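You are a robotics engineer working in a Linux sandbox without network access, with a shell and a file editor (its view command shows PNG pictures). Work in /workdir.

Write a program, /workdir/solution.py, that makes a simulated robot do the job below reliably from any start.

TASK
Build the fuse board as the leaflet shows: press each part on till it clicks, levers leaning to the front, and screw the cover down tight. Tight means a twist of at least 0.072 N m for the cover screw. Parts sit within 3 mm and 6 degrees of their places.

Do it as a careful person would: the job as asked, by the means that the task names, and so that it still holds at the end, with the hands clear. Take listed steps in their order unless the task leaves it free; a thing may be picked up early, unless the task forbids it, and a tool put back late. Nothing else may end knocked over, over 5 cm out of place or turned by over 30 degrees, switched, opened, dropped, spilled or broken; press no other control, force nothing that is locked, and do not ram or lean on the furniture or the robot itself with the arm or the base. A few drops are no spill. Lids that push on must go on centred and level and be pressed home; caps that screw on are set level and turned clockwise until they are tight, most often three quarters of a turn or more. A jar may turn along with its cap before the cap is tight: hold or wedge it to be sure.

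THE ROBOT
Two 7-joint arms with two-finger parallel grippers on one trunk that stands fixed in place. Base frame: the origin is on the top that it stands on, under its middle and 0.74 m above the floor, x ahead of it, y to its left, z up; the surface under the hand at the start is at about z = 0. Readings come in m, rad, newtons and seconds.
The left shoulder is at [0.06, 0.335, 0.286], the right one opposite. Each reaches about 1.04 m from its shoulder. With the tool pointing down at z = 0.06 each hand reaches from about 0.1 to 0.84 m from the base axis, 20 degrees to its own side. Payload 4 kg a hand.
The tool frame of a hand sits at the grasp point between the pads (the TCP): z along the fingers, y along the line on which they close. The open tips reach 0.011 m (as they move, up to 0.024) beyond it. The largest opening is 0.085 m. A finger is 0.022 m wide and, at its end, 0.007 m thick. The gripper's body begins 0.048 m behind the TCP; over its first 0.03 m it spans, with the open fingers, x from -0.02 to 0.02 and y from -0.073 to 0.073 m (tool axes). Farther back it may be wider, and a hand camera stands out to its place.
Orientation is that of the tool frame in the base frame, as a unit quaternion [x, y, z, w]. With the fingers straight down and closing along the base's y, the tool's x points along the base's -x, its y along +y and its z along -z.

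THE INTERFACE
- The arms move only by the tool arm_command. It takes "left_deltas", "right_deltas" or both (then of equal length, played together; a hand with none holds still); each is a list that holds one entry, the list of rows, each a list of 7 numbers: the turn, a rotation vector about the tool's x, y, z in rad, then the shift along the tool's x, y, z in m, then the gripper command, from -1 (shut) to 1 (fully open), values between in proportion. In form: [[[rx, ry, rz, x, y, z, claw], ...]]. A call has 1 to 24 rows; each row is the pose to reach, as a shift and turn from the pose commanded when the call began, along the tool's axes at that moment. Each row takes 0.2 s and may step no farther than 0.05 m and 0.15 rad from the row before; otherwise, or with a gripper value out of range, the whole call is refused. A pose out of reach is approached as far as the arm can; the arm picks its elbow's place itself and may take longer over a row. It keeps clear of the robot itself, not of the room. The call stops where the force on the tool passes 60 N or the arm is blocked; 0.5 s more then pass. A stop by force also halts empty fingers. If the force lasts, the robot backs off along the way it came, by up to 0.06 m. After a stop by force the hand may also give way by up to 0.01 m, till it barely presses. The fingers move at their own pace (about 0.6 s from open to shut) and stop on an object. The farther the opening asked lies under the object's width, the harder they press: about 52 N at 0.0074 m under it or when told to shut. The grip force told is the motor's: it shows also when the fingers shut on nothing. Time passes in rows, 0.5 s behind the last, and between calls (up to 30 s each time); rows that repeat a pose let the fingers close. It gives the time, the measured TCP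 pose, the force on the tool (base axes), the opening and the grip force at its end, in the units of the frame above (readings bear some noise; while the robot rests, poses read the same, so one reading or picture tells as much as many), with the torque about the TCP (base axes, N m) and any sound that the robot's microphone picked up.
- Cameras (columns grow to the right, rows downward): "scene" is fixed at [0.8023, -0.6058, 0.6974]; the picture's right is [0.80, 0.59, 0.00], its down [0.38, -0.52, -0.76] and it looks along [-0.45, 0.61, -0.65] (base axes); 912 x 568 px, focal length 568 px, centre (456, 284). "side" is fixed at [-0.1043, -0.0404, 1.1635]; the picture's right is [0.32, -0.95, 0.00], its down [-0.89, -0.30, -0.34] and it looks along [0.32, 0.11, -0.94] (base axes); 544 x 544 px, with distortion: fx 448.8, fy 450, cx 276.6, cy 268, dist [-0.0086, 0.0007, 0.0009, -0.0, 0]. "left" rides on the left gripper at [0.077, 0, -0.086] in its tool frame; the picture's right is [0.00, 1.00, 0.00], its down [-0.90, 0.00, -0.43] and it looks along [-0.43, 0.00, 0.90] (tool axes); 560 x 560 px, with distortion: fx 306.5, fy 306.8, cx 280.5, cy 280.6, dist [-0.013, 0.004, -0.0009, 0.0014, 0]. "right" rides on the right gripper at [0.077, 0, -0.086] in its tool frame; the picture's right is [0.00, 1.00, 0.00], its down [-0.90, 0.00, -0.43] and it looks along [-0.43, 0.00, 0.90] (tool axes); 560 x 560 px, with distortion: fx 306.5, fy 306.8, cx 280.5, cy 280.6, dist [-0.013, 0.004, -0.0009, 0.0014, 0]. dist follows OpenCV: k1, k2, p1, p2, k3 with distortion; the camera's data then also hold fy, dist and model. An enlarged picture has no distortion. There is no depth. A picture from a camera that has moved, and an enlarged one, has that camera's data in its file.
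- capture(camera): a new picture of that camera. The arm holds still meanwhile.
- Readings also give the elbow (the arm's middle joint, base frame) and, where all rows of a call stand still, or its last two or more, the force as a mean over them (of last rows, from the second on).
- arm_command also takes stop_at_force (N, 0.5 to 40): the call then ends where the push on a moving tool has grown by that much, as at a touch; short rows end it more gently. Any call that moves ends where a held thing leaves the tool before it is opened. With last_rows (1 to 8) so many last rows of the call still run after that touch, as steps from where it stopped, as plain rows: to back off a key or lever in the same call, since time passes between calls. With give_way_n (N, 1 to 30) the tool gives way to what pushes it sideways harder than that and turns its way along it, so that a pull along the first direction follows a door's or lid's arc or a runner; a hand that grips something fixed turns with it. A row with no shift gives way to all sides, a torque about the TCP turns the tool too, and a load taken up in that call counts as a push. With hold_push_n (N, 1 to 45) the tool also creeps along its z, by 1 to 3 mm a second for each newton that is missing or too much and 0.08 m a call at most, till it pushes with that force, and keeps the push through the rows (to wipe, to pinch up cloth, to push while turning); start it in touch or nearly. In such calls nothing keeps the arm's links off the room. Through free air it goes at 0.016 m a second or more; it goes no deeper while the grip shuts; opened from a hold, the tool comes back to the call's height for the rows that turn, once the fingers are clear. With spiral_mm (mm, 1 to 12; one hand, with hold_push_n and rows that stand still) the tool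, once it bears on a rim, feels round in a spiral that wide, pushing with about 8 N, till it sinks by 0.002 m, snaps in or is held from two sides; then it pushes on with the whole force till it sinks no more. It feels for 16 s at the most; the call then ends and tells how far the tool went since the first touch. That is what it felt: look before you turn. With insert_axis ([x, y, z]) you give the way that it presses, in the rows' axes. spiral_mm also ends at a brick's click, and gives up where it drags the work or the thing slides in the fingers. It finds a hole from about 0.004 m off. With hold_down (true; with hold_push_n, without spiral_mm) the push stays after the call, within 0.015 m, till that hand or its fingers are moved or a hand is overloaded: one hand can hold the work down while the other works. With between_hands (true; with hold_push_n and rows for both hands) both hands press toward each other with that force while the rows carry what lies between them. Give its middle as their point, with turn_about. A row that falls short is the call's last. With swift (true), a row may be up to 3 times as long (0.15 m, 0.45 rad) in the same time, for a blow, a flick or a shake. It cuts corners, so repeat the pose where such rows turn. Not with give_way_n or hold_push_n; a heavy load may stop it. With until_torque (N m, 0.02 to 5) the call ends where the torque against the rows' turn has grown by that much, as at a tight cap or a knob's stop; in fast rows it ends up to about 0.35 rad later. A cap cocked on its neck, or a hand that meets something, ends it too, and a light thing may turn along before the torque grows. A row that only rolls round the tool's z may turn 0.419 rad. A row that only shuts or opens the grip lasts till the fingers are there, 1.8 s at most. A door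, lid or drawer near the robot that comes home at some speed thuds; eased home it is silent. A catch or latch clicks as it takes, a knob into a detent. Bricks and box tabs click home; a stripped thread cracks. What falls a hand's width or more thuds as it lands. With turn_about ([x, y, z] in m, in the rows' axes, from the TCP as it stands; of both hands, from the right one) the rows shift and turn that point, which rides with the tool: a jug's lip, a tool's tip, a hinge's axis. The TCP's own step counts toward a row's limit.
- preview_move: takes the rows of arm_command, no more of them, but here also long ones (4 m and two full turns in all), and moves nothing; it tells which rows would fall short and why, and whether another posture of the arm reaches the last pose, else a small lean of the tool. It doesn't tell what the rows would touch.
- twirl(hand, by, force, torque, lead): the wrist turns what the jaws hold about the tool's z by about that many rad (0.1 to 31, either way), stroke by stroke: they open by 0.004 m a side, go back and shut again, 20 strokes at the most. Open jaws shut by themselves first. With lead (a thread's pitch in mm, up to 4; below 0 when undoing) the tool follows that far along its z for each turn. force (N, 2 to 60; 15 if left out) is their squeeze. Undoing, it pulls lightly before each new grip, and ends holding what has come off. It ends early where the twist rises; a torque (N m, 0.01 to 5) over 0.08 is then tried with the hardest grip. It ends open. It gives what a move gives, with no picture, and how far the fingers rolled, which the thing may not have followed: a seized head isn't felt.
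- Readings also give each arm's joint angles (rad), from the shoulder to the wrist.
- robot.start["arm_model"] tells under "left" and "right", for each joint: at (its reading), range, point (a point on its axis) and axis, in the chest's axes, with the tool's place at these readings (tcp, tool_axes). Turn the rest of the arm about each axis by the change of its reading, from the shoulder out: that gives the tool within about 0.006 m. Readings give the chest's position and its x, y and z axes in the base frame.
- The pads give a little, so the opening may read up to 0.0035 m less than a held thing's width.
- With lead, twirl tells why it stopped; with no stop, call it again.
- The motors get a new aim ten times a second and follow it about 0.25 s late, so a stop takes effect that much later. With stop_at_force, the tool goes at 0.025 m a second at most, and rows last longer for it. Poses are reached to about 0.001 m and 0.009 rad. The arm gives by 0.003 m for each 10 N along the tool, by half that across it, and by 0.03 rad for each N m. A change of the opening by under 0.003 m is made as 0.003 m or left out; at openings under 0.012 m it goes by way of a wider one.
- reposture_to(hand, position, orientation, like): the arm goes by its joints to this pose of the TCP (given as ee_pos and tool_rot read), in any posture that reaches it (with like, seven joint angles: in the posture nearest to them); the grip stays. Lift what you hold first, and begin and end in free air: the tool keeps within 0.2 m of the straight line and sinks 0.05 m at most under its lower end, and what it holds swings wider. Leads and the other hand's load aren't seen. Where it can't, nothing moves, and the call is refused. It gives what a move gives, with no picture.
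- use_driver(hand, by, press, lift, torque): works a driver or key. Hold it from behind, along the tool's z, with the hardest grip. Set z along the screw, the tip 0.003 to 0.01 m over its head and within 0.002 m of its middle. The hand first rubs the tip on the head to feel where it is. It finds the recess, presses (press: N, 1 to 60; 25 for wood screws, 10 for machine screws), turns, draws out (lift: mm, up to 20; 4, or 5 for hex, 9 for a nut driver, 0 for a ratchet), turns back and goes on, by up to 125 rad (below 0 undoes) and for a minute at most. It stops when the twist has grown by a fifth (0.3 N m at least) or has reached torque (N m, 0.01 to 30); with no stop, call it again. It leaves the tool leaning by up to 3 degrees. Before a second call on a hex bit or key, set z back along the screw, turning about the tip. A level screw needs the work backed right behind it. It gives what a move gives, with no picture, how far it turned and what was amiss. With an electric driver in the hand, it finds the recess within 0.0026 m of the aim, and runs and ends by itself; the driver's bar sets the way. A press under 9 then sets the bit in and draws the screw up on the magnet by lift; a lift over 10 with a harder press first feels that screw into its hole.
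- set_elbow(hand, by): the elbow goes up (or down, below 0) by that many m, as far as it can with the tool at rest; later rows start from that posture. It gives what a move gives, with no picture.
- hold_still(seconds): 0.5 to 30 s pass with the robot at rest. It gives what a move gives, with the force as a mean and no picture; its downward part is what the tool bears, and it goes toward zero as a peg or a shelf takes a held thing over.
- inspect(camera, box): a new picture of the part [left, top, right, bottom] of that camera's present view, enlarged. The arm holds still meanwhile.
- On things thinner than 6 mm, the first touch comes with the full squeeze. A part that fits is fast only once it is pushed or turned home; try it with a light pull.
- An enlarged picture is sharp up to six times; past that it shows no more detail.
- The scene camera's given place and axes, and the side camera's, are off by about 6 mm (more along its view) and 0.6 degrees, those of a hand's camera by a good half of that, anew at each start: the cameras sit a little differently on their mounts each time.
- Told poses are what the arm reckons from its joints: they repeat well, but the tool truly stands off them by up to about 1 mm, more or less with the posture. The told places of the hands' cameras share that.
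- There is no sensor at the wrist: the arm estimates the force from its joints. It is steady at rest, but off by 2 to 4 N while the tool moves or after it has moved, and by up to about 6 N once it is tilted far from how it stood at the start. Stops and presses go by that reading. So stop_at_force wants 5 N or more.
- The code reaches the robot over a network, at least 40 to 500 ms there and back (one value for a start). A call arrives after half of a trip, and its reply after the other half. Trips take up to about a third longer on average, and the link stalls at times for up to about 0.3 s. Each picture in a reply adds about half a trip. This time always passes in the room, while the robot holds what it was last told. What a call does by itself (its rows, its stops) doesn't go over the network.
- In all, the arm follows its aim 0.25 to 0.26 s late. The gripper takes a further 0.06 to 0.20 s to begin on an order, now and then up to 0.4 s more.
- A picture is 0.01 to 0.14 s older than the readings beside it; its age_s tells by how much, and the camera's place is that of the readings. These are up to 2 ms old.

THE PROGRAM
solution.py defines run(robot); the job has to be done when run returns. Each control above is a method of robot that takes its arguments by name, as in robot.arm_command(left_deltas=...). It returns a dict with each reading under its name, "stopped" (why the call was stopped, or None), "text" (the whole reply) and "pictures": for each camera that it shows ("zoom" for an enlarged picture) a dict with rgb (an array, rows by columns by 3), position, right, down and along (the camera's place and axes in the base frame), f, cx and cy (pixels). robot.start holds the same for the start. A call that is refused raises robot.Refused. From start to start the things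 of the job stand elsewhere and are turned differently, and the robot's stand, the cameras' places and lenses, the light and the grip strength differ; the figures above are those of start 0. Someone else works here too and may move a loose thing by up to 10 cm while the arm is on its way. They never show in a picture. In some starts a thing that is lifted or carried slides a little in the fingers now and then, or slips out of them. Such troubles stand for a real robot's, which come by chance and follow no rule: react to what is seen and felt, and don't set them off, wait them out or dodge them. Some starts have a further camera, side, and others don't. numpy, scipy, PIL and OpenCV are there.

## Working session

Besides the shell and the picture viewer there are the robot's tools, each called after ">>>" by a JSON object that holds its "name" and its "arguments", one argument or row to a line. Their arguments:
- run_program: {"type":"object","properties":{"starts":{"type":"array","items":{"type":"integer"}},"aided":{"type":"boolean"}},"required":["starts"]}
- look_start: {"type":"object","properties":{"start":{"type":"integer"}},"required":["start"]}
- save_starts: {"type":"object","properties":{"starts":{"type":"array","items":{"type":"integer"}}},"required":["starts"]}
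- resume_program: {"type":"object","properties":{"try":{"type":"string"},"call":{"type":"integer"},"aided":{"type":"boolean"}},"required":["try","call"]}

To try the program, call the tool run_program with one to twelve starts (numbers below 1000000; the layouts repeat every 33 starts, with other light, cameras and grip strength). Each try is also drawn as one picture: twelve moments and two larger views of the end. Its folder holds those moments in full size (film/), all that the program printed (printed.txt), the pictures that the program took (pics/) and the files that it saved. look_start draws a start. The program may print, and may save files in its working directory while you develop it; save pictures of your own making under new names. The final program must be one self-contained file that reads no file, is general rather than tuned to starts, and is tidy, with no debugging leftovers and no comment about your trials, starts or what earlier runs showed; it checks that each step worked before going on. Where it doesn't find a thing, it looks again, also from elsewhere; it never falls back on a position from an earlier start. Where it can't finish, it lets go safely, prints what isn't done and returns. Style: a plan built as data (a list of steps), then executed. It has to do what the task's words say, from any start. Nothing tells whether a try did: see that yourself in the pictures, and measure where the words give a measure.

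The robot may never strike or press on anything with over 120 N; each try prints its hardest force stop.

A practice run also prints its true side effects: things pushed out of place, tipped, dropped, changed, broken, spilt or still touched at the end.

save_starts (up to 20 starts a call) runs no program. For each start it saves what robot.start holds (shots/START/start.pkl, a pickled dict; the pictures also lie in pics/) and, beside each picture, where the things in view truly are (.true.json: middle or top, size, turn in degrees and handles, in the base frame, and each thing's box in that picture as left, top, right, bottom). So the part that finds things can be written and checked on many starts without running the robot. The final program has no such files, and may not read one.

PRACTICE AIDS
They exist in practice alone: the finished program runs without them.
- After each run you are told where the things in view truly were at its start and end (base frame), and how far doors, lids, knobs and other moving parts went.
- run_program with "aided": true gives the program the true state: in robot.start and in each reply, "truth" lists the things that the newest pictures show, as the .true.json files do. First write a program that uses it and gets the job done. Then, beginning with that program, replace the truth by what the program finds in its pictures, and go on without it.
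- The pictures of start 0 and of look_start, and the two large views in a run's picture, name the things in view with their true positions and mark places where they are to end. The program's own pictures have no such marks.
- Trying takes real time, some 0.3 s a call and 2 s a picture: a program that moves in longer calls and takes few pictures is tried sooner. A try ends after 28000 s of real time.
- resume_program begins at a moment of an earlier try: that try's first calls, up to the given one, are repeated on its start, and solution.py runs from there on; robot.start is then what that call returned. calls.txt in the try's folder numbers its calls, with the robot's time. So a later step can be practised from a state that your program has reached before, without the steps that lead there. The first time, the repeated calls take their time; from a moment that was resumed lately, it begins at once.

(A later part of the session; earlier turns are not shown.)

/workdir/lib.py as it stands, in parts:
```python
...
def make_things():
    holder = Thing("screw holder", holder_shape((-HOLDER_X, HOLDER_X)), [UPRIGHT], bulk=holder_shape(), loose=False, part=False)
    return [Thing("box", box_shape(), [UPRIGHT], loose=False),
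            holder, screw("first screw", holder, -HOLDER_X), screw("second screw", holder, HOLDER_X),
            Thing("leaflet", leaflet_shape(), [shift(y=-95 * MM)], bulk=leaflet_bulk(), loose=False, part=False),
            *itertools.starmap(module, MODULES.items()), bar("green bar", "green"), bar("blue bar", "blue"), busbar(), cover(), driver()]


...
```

>>> {"name": "run_program", "arguments": {
  "starts": [1,2,3,7,10,11,5,8],
  "aided": true
}}

```text
start 1: the program ran to its end; ended at 615 s after 254 calls; force stops 0; side effects: none; picture: runs/055_start1/film.png
truly, at the start (base frame, m): fuse board cover middle [0.362, 0.391, 0.025], turned -90.0 degrees; blank module middle [0.341, -0.151, 0.036], turned -87.0 degrees; green breaker middle [0.128, -0.168, 0.041], turned -99.0 degrees; yellow breaker middle [0.283, -0.331, 0.041], turned -109.0 degrees; grey breaker middle [0.125, -0.235, 0.041], turned -99.0 degrees; blue breaker middle [0.2, -0.111, 0.041], turned -71.0 degrees; purple breaker middle [0.229, -0.208, 0.041], turned -120.0 degrees; earth leakage trip middle [0.219, -0.421, 0.018], turned -146.0 degrees; surge module middle [0.372, -0.282, 0.037], turned -86.0 degrees; main isolator middle [0.455, -0.198, 0.018], turned -32.0 degrees; busbar middle [0.098, 0.208, 0.01], turned 40.0 degrees; green terminal bar middle [0.607, -0.187, 0.008], turned -53.0 degrees; blue terminal bar middle [0.141, 0.013, 0.008], turned 5.0 degrees; cover screw middle [0.225, 0.342, 0.016], turned -90.0 degrees; cover screw middle [0.225, 0.298, 0.016], turned -90.0 degrees; leaflet middle [0.65, 0.093, 0.133], turned -91.0 degrees
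truly, at the end (base frame, m): fuse board cover middle [0.316, 0.086, 0.065], turned -90.0 degrees; blank module middle [0.341, -0.151, 0.036], turned -87.0 degrees; green breaker middle [0.128, -0.168, 0.041], turned -99.0 degrees; yellow breaker middle [0.283, -0.331, 0.041], turned -109.0 degrees; grey breaker middle [0.125, -0.235, 0.041], turned -99.0 degrees; blue breaker middle [0.2, -0.111, 0.041], turned -71.0 degrees; purple breaker middle [0.229, -0.208, 0.041], turned -120.0 degrees; earth leakage trip middle [0.219, -0.421, 0.018], turned -146.0 degrees; surge module middle [0.372, -0.282, 0.037], turned -86.0 degrees; main isolator middle [0.455, -0.198, 0.018], turned -32.0 degrees; busbar middle [0.098, 0.208, 0.01], turned 40.0 degrees; green terminal bar middle [0.607, -0.187, 0.008], turned -53.0 degrees; blue terminal bar middle [0.141, 0.013, 0.008], turned 5.0 degrees; cover screw middle [0.226, 0.342, 0.016], turned -92.0 degrees; cover screw middle [0.227, 0.311, 0.018], turned -13.0 degrees
STUCK it went wrong too often

start 2: the program ran to its end; ended at 1192 s after 458 calls; force stops 0; side effects: none; picture: runs/055_start2/film.png
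truly, at the start (base frame, m): fuse board cover middle [0.412, 0.334, 0.025], turned -92.0 degrees; blank module middle [0.375, -0.196, 0.036], turned -75.0 degrees; green breaker middle [0.233, -0.275, 0.041], turned -100.0 degrees; yellow breaker middle [0.198, -0.434, 0.041], turned -94.0 degrees; grey breaker middle [0.213, -0.375, 0.041], turned -101.0 degrees; blue breaker middle [0.242, -0.199, 0.041], turned -108.0 degrees; purple breaker middle [0.188, -0.325, 0.041], turned -103.0 degrees; earth leakage trip middle [0.279, -0.537, 0.018], turned -151.0 degrees; surge module middle [0.348, -0.389, 0.037], turned -57.0 degrees; main isolator middle [0.089, -0.132, 0.018], turned -78.0 degrees; busbar middle [0.107, 0.158, 0.01], turned 146.0 degrees; green terminal bar middle [0.644, -0.378, 0.008], turned 103.0 degrees; blue terminal bar middle [0.542, -0.357, 0.008], turned -10.0 degrees; leaflet middle [0.654, -0.06, 0.133], turned -92.0 degrees; green screwdriver middle [0.49, -0.024, 0.015], turned -101.0 degrees
truly, at the end (base frame, m): fuse board cover middle [0.316, -0.015, 0.065], turned -90.0 degrees; blank module middle [0.375, -0.196, 0.036], turned -75.0 degrees; green breaker middle [0.233, -0.275, 0.041], turned -100.0 degrees; yellow breaker middle [0.198, -0.434, 0.041], turned -94.0 degrees; grey breaker middle [0.213, -0.375, 0.041], turned -101.0 degrees; blue breaker middle [0.242, -0.199, 0.041], turned -108.0 degrees; purple breaker middle [0.188, -0.325, 0.041], turned -103.0 degrees; earth leakage trip middle [0.279, -0.537, 0.018], turned -151.0 degrees; surge module middle [0.348, -0.389, 0.037], turned -57.0 degrees; main isolator middle [0.089, -0.132, 0.018], turned -78.0 degrees; busbar middle [0.107, 0.158, 0.01], turned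 146.0 degrees; green terminal bar middle [0.644, -0.378, 0.008], turned 103.0 degrees; blue terminal bar middle [0.542, -0.357, 0.008], turned -10.0 degrees; cover screw middle [0.233, 0.245, 0.018], turned -35.0 degrees
STUCK it went wrong too often

start 3: the program ran to its end; ended at 536 s after 216 calls; force stops 0; side effects: none; picture: runs/055_start3/film.png
truly, at the start (base frame, m): fuse board cover middle [0.395, 0.533, 0.025], turned -98.0 degrees; blank module middle [0.304, 0.006, 0.036], turned -102.0 degrees; green breaker middle [0.224, -0.078, 0.041], turned -102.0 degrees; yellow breaker middle [0.243, -0.276, 0.041], turned -64.0 degrees; grey breaker middle [0.138, -0.168, 0.041], turned -63.0 degrees; blue breaker middle [0.156, 0.034, 0.041], turned -82.0 degrees; purple breaker middle [0.252, -0.166, 0.041], turned -69.0 degrees; earth leakage trip middle [0.5, -0.293, 0.018], turned -133.0 degrees; surge module middle [0.363, -0.221, 0.037], turned -85.0 degrees; main isolator middle [0.476, -0.136, 0.018], turned 134.0 degrees; busbar middle [0.158, 0.389, 0.01], turned -84.0 degrees; green terminal bar middle [0.417, -0.01, 0.008], turned -62.0 degrees; blue terminal bar middle [0.114, 0.178, 0.008], turned -103.0 degrees; leaflet middle [0.649, 0.211, 0.133], turned -88.0 degrees; green screwdriver middle [0.502, 0.194, 0.015], turned -92.0 degrees
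truly, at the end (base frame, m): fuse board cover middle [0.315, 0.185, 0.065], turned -90.0 degrees; blank module middle [0.304, 0.006, 0.036], turned -102.0 degrees; green breaker middle [0.224, -0.078, 0.041], turned -102.0 degrees; yellow breaker middle [0.243, -0.276, 0.041], turned -64.0 degrees; grey breaker middle [0.138, -0.168, 0.041], turned -63.0 degrees; blue breaker middle [0.156, 0.034, 0.041], turned -82.0 degrees; purple breaker middle [0.252, -0.166, 0.041], turned -69.0 degrees; earth leakage trip middle [0.5, -0.293, 0.018], turned -133.0 degrees; surge module middle [0.363, -0.221, 0.037], turned -85.0 degrees; main isolator middle [0.476, -0.136, 0.018], turned 134.0 degrees; busbar middle [0.158, 0.389, 0.01], turned -84.0 degrees; green terminal bar middle [0.417, -0.01, 0.008], turned -62.0 degrees; blue terminal bar middle [0.114, 0.178, 0.008], turned -103.0 degrees; cover screw middle [0.226, 0.443, 0.016], turned -89.0 degrees; cover screw middle [0.226, 0.398, 0.016], turned -90.0 degrees
STUCK it went wrong too often

start 7: the program ran to its end; ended at 854 s after 328 calls; force stops 0; side effects: none; picture: runs/055_start7/film.png
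truly, at the start (base frame, m): fuse board cover middle [0.405, 0.391, 0.025], turned -87.0 degrees; blank module middle [0.311, -0.21, 0.036], turned -95.0 degrees; green breaker middle [0.212, -0.167, 0.041], turned -96.0 degrees; yellow breaker middle [0.218, -0.368, 0.041], turned -112.0 degrees; grey breaker middle [0.333, -0.336, 0.041], turned -82.0 degrees; blue breaker middle [0.359, -0.123, 0.041], turned -60.0 degrees; purple breaker middle [0.25, -0.272, 0.041], turned -88.0 degrees; earth leakage trip middle [0.088, -0.168, 0.018], turned -7.0 degrees; surge module middle [0.464, -0.32, 0.037], turned -104.0 degrees; main isolator middle [0.466, -0.212, 0.018], turned 153.0 degrees; busbar middle [0.136, 0.513, 0.01], turned 64.0 degrees; green terminal bar middle [0.358, -0.273, 0.008], turned 9.0 degrees; blue terminal bar middle [0.479, -0.112, 0.008], turned -178.0 degrees; cover screw middle [0.225, 0.342, 0.016], turned -90.0 degrees; cover screw middle [0.225, 0.298, 0.016], turned -90.0 degrees; leaflet middle [0.631, 0.147, 0.133], turned -89.0 degrees
truly, at the end (base frame, m): fuse board cover middle [0.316, 0.085, 0.065], turned -90.0 degrees; blank module middle [0.311, -0.21, 0.036], turned -95.0 degrees; green breaker middle [0.212, -0.167, 0.041], turned -96.0 degrees; yellow breaker middle [0.218, -0.368, 0.041], turned -112.0 degrees; grey breaker middle [0.333, -0.336, 0.041], turned -82.0 degrees; blue breaker middle [0.359, -0.123, 0.041], turned -60.0 degrees; purple breaker middle [0.25, -0.272, 0.041], turned -88.0 degrees; earth leakage trip middle [0.088, -0.168, 0.018], turned -7.0 degrees; surge module middle [0.464, -0.32, 0.037], turned -104.0 degrees; main isolator middle [0.466, -0.212, 0.018], turned 153.0 degrees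; busbar middle [0.136, 0.513, 0.01], turned 64.0 degrees; green terminal bar middle [0.358, -0.273, 0.008], turned 9.0 degrees; blue terminal bar middle [0.479, -0.112, 0.008], turned -178.0 degrees; cover screw middle [0.225, 0.342, 0.016], turned -90.0 degrees; cover screw middle [0.314, 0.217, 0.079], turned -176.0 degrees
STUCK it went wrong too often

start 10: the program ran to its end; ended at 924 s after 399 calls; force stops 0; side effects: none; picture: runs/055_start10/film.png
truly, at the start (base frame, m): fuse board cover middle [0.359, 0.484, 0.025], turned -93.0 degrees; blank module middle [0.294, -0.18, 0.036], turned -70.0 degrees; green breaker middle [0.133, -0.107, 0.041], turned -88.0 degrees; yellow breaker middle [0.083, -0.174, 0.041], turned -128.0 degrees; grey breaker middle [0.229, -0.263, 0.041], turned -86.0 degrees; blue breaker middle [0.238, -0.082, 0.041], turned -54.0 degrees; purple breaker middle [0.189, -0.158, 0.041], turned -104.0 degrees; earth leakage trip middle [0.193, -0.382, 0.018], turned -92.0 degrees; surge module middle [0.323, -0.301, 0.037], turned -91.0 degrees; main isolator middle [0.41, -0.139, 0.018], turned 150.0 degrees; busbar middle [0.029, 0.446, 0.01], turned -78.0 degrees; green terminal bar middle [0.478, -0.246, 0.008], turned 130.0 degrees; blue terminal bar middle [0.398, -0.044, 0.008], turned -165.0 degrees; cover screw middle [0.175, 0.392, 0.016], turned -90.0 degrees; cover screw middle [0.175, 0.348, 0.016], turned -90.0 degrees; leaflet middle [0.607, 0.121, 0.133], turned -91.0 degrees
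truly, at the end (base frame, m): fuse board cover middle [0.259, 0.109, 0.079], turned -86.0 degrees; blank module middle [0.294, -0.18, 0.036], turned -70.0 degrees; green breaker middle [0.133, -0.107, 0.041], turned -88.0 degrees; yellow breaker middle [0.083, -0.174, 0.041], turned -128.0 degrees; grey breaker middle [0.229, -0.263, 0.041], turned -86.0 degrees; blue breaker middle [0.238, -0.082, 0.041], turned -54.0 degrees; purple breaker middle [0.189, -0.158, 0.041], turned -104.0 degrees; earth leakage trip middle [0.193, -0.382, 0.018], turned -92.0 degrees; surge module middle [0.323, -0.301, 0.037], turned -91.0 degrees; main isolator middle [0.41, -0.139, 0.018], turned 150.0 degrees; busbar middle [0.029, 0.446, 0.01], turned -78.0 degrees; green terminal bar middle [0.478, -0.246, 0.008], turned 130.0 degrees; blue terminal bar middle [0.398, -0.044, 0.008], turned -165.0 degrees; cover screw middle [0.175, 0.392, 0.016], turned -90.0 degrees; cover screw middle [0.324, 0.279, 0.003], turned -71.0 degrees
STUCK it went wrong too often

start 11: the program ran to its end; ended at 331 s after 155 calls; force stops 0; side effects: none; picture: runs/055_start11/film.png
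truly, at the start (base frame, m): fuse board cover middle [0.385, 0.494, 0.025], turned -79.0 degrees; blank module middle [0.379, -0.094, 0.036], turned -90.0 degrees; green breaker middle [0.217, 0.018, 0.041], turned -92.0 degrees; yellow breaker middle [0.135, -0.24, 0.041], turned -82.0 degrees; grey breaker middle [0.339, -0.195, 0.041], turned -68.0 degrees; blue breaker middle [0.366, -0.005, 0.041], turned -99.0 degrees; purple breaker middle [0.164, -0.067, 0.041], turned -62.0 degrees; earth leakage trip middle [0.091, 0.119, 0.018], turned 65.0 degrees; surge module middle [0.394, -0.271, 0.037], turned -110.0 degrees; main isolator middle [0.559, -0.226, 0.018], turned -44.0 degrees; busbar middle [0.138, 0.503, 0.01], turned -115.0 degrees; green terminal bar middle [0.54, -0.142, 0.008], turned 3.0 degrees; blue terminal bar middle [0.5, -0.064, 0.008], turned 24.0 degrees; cover screw middle [0.225, 0.442, 0.016], turned -90.0 degrees; cover screw middle [0.225, 0.398, 0.016], turned -90.0 degrees; green screwdriver middle [0.478, 0.15, 0.015], turned -97.0 degrees
truly, at the end (base frame, m): fuse board cover middle [0.316, 0.185, 0.065], turned -90.0 degrees; blank module middle [0.379, -0.094, 0.036], turned -90.0 degrees; green breaker middle [0.217, 0.018, 0.041], turned -92.0 degrees; yellow breaker middle [0.135, -0.24, 0.041], turned -82.0 degrees; grey breaker middle [0.339, -0.195, 0.041], turned -68.0 degrees; blue breaker middle [0.366, -0.005, 0.041], turned -99.0 degrees; purple breaker middle [0.164, -0.067, 0.041], turned -62.0 degrees; earth leakage trip middle [0.091, 0.119, 0.018], turned 65.0 degrees; surge module middle [0.394, -0.271, 0.037], turned -110.0 degrees; main isolator middle [0.559, -0.226, 0.018], turned -44.0 degrees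; busbar middle [0.138, 0.503, 0.01], turned -115.0 degrees; green terminal bar middle [0.54, -0.142, 0.008], turned 3.0 degrees; blue terminal bar middle [0.5, -0.064, 0.008], turned 24.0 degrees; cover screw middle [0.315, 0.062, 0.074], turned 171.0 degrees; cover screw middle [0.315, 0.308, 0.074], turned -60.0 degrees; green screwdriver middle [0.478, 0.15, 0.015], turned -97.0 degrees

start 5: the program ran to its end; ended at 1031 s after 365 calls; force stops 0; side effects: none; picture: runs/055_start5/film.png
truly, at the start (base frame, m): fuse board cover middle [0.385, 0.451, 0.025], turned -95.0 degrees; blank module middle [0.33, -0.196, 0.036], turned -87.0 degrees; green breaker middle [0.225, -0.174, 0.041], turned -56.0 degrees; yellow breaker middle [0.286, -0.351, 0.041], turned -64.0 degrees; grey breaker middle [0.277, -0.283, 0.041], turned -74.0 degrees; blue breaker middle [0.331, -0.132, 0.041], turned -121.0 degrees; purple breaker middle [0.227, -0.229, 0.041], turned -88.0 degrees; earth leakage trip middle [0.582, -0.257, 0.018], turned 129.0 degrees; surge module middle [0.391, -0.265, 0.037], turned -77.0 degrees; main isolator middle [0.11, -0.174, 0.018], turned -97.0 degrees; busbar middle [0.17, 0.4, 0.01], turned 177.0 degrees; green terminal bar middle [0.438, -0.131, 0.008], turned -86.0 degrees; blue terminal bar middle [0.499, -0.104, 0.008], turned 85.0 degrees; leaflet middle [0.645, 0.131, 0.133], turned -94.0 degrees; green screwdriver middle [0.491, 0.176, 0.015], turned -84.0 degrees; leaflet middle [0.916, 0.085, 0.133], turned 90.0 degrees
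truly, at the end (base frame, m): fuse board cover middle [0.316, 0.085, 0.065], turned -90.0 degrees; blank module middle [0.33, -0.196, 0.036], turned -87.0 degrees; green breaker middle [0.225, -0.174, 0.041], turned -56.0 degrees; yellow breaker middle [0.286, -0.351, 0.041], turned -64.0 degrees; grey breaker middle [0.277, -0.283, 0.041], turned -74.0 degrees; blue breaker middle [0.331, -0.132, 0.041], turned -121.0 degrees; purple breaker middle [0.227, -0.229, 0.041], turned -88.0 degrees; earth leakage trip middle [0.582, -0.257, 0.018], turned 129.0 degrees; surge module middle [0.391, -0.265, 0.037], turned -77.0 degrees; main isolator middle [0.11, -0.174, 0.018], turned -97.0 degrees; busbar middle [0.17, 0.4, 0.01], turned 177.0 degrees; green terminal bar middle [0.438, -0.131, 0.008], turned -86.0 degrees; blue terminal bar middle [0.499, -0.104, 0.008], turned 85.0 degrees; cover screw middle [0.216, 0.257, 0.003], turned -146.0 degrees; cover screw middle [0.315, 0.208, 0.074], turned -176.0 degrees
STUCK it went wrong too often

start 8: the program ran to its end; ended at 1032 s after 390 calls; force stops 0; side effects: none; picture: runs/055_start8/film.png
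truly, at the start (base frame, m): fuse board cover middle [0.395, 0.4, 0.025], turned -89.0 degrees; blank module middle [0.391, -0.177, 0.036], turned -89.0 degrees; green breaker middle [0.365, -0.098, 0.041], turned -87.0 degrees; yellow breaker middle [0.233, -0.327, 0.041], turned -88.0 degrees; grey breaker middle [0.232, -0.177, 0.041], turned -111.0 degrees; blue breaker middle [0.117, -0.038, 0.041], turned -101.0 degrees; purple breaker middle [0.237, -0.233, 0.041], turned -94.0 degrees; earth leakage trip middle [0.368, -0.278, 0.041], turned -83.0 degrees; surge module middle [0.367, -0.33, 0.037], turned -98.0 degrees; main isolator middle [0.12, -0.174, 0.018], turned 53.0 degrees; busbar middle [0.215, 0.459, 0.01], turned 9.0 degrees; green terminal bar middle [0.49, -0.314, 0.008], turned 157.0 degrees; blue terminal bar middle [0.474, -0.227, 0.008], turned -9.0 degrees; cover screw middle [0.225, 0.342, 0.016], turned -90.0 degrees; cover screw middle [0.225, 0.298, 0.016], turned -90.0 degrees; leaflet middle [0.625, 0.086, 0.133], turned -91.0 degrees
truly, at the end (base frame, m): fuse board cover middle [0.314, 0.085, 0.065], turned -90.0 degrees; blank module middle [0.391, -0.177, 0.036], turned -89.0 degrees; green breaker middle [0.365, -0.098, 0.041], turned -87.0 degrees; yellow breaker middle [0.233, -0.327, 0.041], turned -88.0 degrees; grey breaker middle [0.232, -0.177, 0.041], turned -111.0 degrees; blue breaker middle [0.117, -0.038, 0.041], turned -101.0 degrees; purple breaker middle [0.237, -0.233, 0.041], turned -94.0 degrees; earth leakage trip middle [0.368, -0.278, 0.041], turned -83.0 degrees; surge module middle [0.367, -0.33, 0.037], turned -98.0 degrees; main isolator middle [0.12, -0.174, 0.018], turned 53.0 degrees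; busbar middle [0.215, 0.459, 0.01], turned 9.0 degrees; green terminal bar middle [0.49, -0.314, 0.008], turned 157.0 degrees; blue terminal bar middle [0.474, -0.227, 0.008], turned -9.0 degrees; cover screw middle [0.225, 0.342, 0.016], turned -90.0 degrees; cover screw middle [0.253, 0.343, 0.01], turned -93.0 degrees
STUCK it went wrong too often
```

```bash
cd /workdir; for r in 1 3 7 11; do echo "=== $r"; awk '/STEP 14/{p=1} p' runs/055_start$r/trace.txt | grep -v "look \|mv [0-9]* \|reposture" | cut -c1-110 | sed 's/first screw/S1/; s/second screw/S2/' | head -42; done
```

```text
=== 1
[84 213s] ## STEP 14 set a screw in the left hole
[88 229s]   approach 1.1s ('right', 9, 0.0, 0)
[90 229s]   sight S1 0.82
[96 242s] ##   INJECTED drop of S1
[102 250s]   find 3.3s S1:0.62@[227.3 311.8  18.6]
[103 250s]   find 0.8s S1:0.46@[227.7 311.3  18.6]
[106 268s]   approach 2.0s ('right', 9, 0.09, 15)
[108 268s]   sight S2 0.85
[114 280s] ##   INJECTED drop of S2
[121 290s]   find 3.2s S2:0.64@[226.3 342.4  25. ]
[122 290s]   find 0.8s S2:0.55@[225.9 342.3  25. ]
[123 303s]   approach 0.9s ('right', 9, 0.09, 15)
[124 303s]   find 1.4s S2:0.54@[225.6 344.4  25. ]
[125 303s]   find 0.8s S2:0.52@[225.3 344.1  25. ]
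[132 316s]   find 3.4s S2:0.65@[226.3 342.1  25. ]
[133 316s]   find 0.7s S2:0.57@[226.3 342.3  25. ]
[133 316s] ##   the fingers shut to 0 mm at the S2
[136 332s]   approach 0.9s ('right', 9, 0.09, 15)
[137 332s]   find 1.8s S2:0.58@[224.8 343.   25. ]
[138 332s]   find 0.9s S2:0.64@[224.8 344.   25. ]
[145 346s]   find 2.8s S2:0.68@[226.3 342.2  25. ]
[146 346s]   find 0.8s S2:0.55@[226.4 342.3  25. ]
[146 346s] ##   the fingers shut to 0 mm at the S2
[149 360s]   approach 0.9s ('right', 9, 0.09, 15)
[150 360s]   find 1.5s S2:0.58@[224.8 342.6  25. ]
[151 360s]   find 0.8s S2:0.66@[224.8 343.7  25. ]
[162 386s]   find 3.1s S2:0.55@[226.3 342.7  25. ]
[163 386s]   find 0.6s S2:0.43@[225.9 342.1  25. ]
[163 386s] ##   the fingers shut to 0 mm at the S2
[170 412s]   approach 1.1s ('right', 9, 0.09, 15)
[171 412s]   find 1.4s S2:0.50@[224.8 342.9  25. ]
[172 412s]   find 0.8s S2:0.47@[225.5 344.2  25. ]
[183 438s]   find 3.3s S2:0.59@[226.2 341.6  25. ]
[184 438s]   find 0.6s S2:0.52@[226.2 341.6  25. ]
[184 438s] ##   the fingers shut to 0 mm at the S2
[191 464s]   approach 1.0s ('right', 9, 0.09, 15)
[192 464s]   find 1.8s S2:0.42@[227.1 336.7  25. ]
[193 464s]   find 0.7s S2:0.41@[227.1 336.8  25. ]
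[199 480s]   find 2.5s S2:0.67@[226.7 342.6  25. ]
[200 480s]   find 0.6s S2:0.58@[226.7 342.3  25. ]
[200 480s] ##   the S2 is not as it was
[208 509s]   approach 1.7s ('right', 9, 0.0, 0)
=== 3
[84 201s] ## STEP 14 set a screw in the left hole
[87 216s]   approach 0.8s ('left', 9, 0.09, 15)
[89 216s]   sight S1 0.92
[95 226s] ##   INJECTED drop of S1
[100 235s]   find 2.7s S1:0.64@[226.4 399.9  25. ]
[101 235s]   find 0.7s S1:0.48@[226.3 399.8  25. ]
[107 258s]   approach 0.9s ('right', 9, 0.09, 15)
[108 258s]   find 1.9s S1:0.56@[224.7 442.7  25. ]
[109 258s]   find 0.8s S1:0.38@[224.5 443.6  25. ]
[115 274s]   find 2.6s S1:0.62@[225.9 443.4  25. ]
[116 274s]   find 0.5s S1:0.48@[226.8 443.8  25. ]
[116 274s] ##   the S1 is not as it was
[120 292s]   approach 0.3s ('left', 9, 0.09, 15)
[121 292s]   find 1.6s S1:0.49@[227.4 405.5  25. ]
[122 292s]   find 0.7s S1:0.40@[226.8 404.9  25. ]
[125 299s]   find 3.0s S1:0.71@[225.8 441.7  25. ]
[126 299s]   find 0.7s S1:0.61@[226.  442.1  25. ]
[126 299s] ##   the S1 is not as it was
[130 317s]   approach 0.3s ('left', 9, 0.09, 15)
[131 317s]   find 1.8s S1:0.55@[227.5 405.3  25. ]
[132 317s]   find 0.7s S1:0.52@[227.9 405.8  25. ]
[132 317s] ##   the S1 is not as it was
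[140 344s]   approach 0.7s ('right', 9, 0.09, 15)
[141 344s]   find 1.9s S1:NONE
[147 359s]   find 2.7s S1:0.75@[225.7 441.8  25. ]
[148 359s]   find 0.5s S1:0.61@[225.9 441.9  25. ]
[148 359s] ##   the S1 is not as it was
[152 376s]   approach 0.3s ('left', 9, 0.09, 15)
[153 376s]   find 1.4s S1:0.61@[230.2 400.8  25. ]
[154 376s]   find 0.7s S1:0.59@[230.4 400.9  25. ]
[154 376s] ##   the S1 is not as it was
[161 399s]   approach 0.9s ('right', 9, 0.09, 15)
[162 399s]   find 1.1s S1:0.46@[224.3 399.6  25. ]
[163 399s]   find 0.9s S1:0.41@[224.9 400.1  25. ]
[169 413s]   find 3.1s S1:0.65@[225.3 443.3  25. ]
[170 413s]   find 0.7s S1:0.60@[225.3 440.8  25. ]
[170 413s] ##   the S1 is not as it was
[177 439s]   approach 0.4s ('right', 9, 0.09, 15)
[178 439s]   find 1.6s S1:0.41@[226.6 441.8  25. ]
[179 439s]   find 1.0s S1:0.59@[224.8 444.9  25. ]
[179 439s] ##   the S1 is not as it was
[187 468s]   approach 0.5s ('left', 9, 0.09, 15)
=== 7
[84 207s] ## STEP 14 set a screw in the left hole
[87 221s]   approach 1.0s ('right', 9, 0.0, 0)
[89 221s]   sight S1 0.84
[97 236s] ##   INJECTED drop of S1
[105 251s]   find 2.7s S1:0.48@[229.3 337.2  25. ]
[106 251s]   find 0.7s S1:0.53@[228.1 338.3  25. ]
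[111 281s]   approach 3.2s ('right', 9, 0.0, 0)
[112 281s]   find 1.7s S1:0.53@[224.1 339.6  25. ]
[113 281s]   find 0.7s S1:0.35@[223.4 339.2  25. ]
[116 288s]   find 3.3s S1:0.57@[225.4 341.9  25. ]
[117 288s]   find 0.7s S1:0.56@[225.5 342.   25. ]
[117 288s] ##   the S1 is not as it was
[122 310s]   approach 2.4s ('right', 9, 0.09, 15)
[123 310s]   find 2.0s S1:NONE
[126 319s]   find 3.3s S1:0.57@[225.6 342.   25. ]
[127 319s]   find 0.7s S1:0.47@[226.7 342.9  25. ]
[127 319s] ##   the S1 is not as it was
[132 346s]   approach 3.6s ('right', 9, 0.0, 0)
[133 346s]   find 1.9s S1:0.36@[222.3 338.6  25. ]
[134 346s]   find 0.8s S1:0.33@[223.3 339.5  25. ]
[140 363s]   find 3.0s S1:0.61@[225.4 342.1  25. ]
[141 363s]   find 0.6s S1:0.55@[226.  342.3  25. ]
[141 363s] ##   the S1 is not as it was
[148 392s]   approach 2.2s ('right', 9, 0.09, 15)
[149 392s]   find 2.0s S1:NONE
[155 406s]   find 3.1s S1:0.61@[225.6 342.1  25. ]
[156 406s]   find 0.7s S1:0.51@[226.  342.4  25. ]
[156 406s] ##   the S1 is not as it was
[163 433s]   approach 2.0s ('right', 9, 0.09, 15)
[164 433s]   find 1.7s S1:NONE
[170 447s]   find 2.9s S1:0.64@[225.7 342.2  25. ]
[171 447s]   find 0.7s S1:0.54@[226.  342.5  25. ]
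[171 447s] ##   the S1 is not as it was
[178 473s]   approach 1.6s ('right', 9, 0.09, 15)
[179 473s]   find 1.5s S1:NONE
[185 488s]   find 3.2s S1:0.66@[225.9 342.1  25. ]
[186 488s]   find 0.7s S1:0.53@[225.8 342.4  25. ]
[186 488s] ##   the S1 is not as it was
[193 516s]   approach 1.5s ('right', 9, 0.09, 15)
[194 516s]   find 1.6s S1:NONE
[200 529s]   find 2.8s S1:0.61@[225.8 342.1  25. ]
[201 529s]   find 0.6s S1:0.50@[226.  342.6  25. ]
=== 11
[89 197s] ## STEP 14 set a screw in the left hole
[92 211s]   approach 0.7s ('right', 9, 0.09, 15)
[94 211s]   sight S1 0.94
[102 224s] ##   INJECTED drop of S1
[111 240s]   find 2.5s S1:NONE
[114 248s]   centre [-1.3 -0.2  0. ] 0.25
[118 256s]   centre [ 1.2 -1.5  0. ] 0.27
[122 265s]   centre [-1.9  1.3  0. ] 0.30
[124 268s]   centre [-0.9 -0.   0. ] 0.73
[124 268s] ## STEP 15 set a screw in the right hole
[125 278s]   approach 0.7s ('left', 9, 0.09, 15)
[127 278s]   sight S2 0.82
[136 294s] ##   INJECTED drop of S2
[141 301s]   find 2.7s S2:NONE
[145 312s]   centre [-1.6 -0.4  0. ] 0.28
[148 317s]   centre [ 2.3 -1.9  0. ] 0.31
[152 326s]   centre [-1.4  1.8  0. ] 0.29
[154 329s]   centre [-0.5 -0.3  0. ] 0.71
[155 330s] ## END
[155 330s] ## cpu 103 wall 564 mem 464
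```

```bash
cd /workdir; cat tmp/cfg.txt; wc -l src/*.py; ls runs | tail -20
```

```text
dict(steps=[0,13,14,15],drop={'first screw':1,'second screw':1},dropat={7:'bring',10:'bring',11:'bring'},aside=(4,5,8),maxcalls=480)
   216 src/a_geometry.py
   118 src/b_chain.py
   109 src/c_shapes.py
    43 src/c_shapes_robot.py
   155 src/d_vision.py
   194 src/d_vision_search.py
   125 src/e_things.py
   154 src/f_arm.py
   345 src/g_planner.py
    90 src/h_pilot.py
   259 src/i_scout.py
   222 src/j_hands.py
   297 src/k_fitter.py
    62 src/z_plan.py
  2389 total
053_start1
053_start10
053_start16
053_start2
053_start3
053_start7
054_start1
054_start10
054_start16
054_start2
054_start4
054_start7
055_start1
055_start10
055_start11
055_start2
055_start3
055_start5
055_start7
055_start8
```

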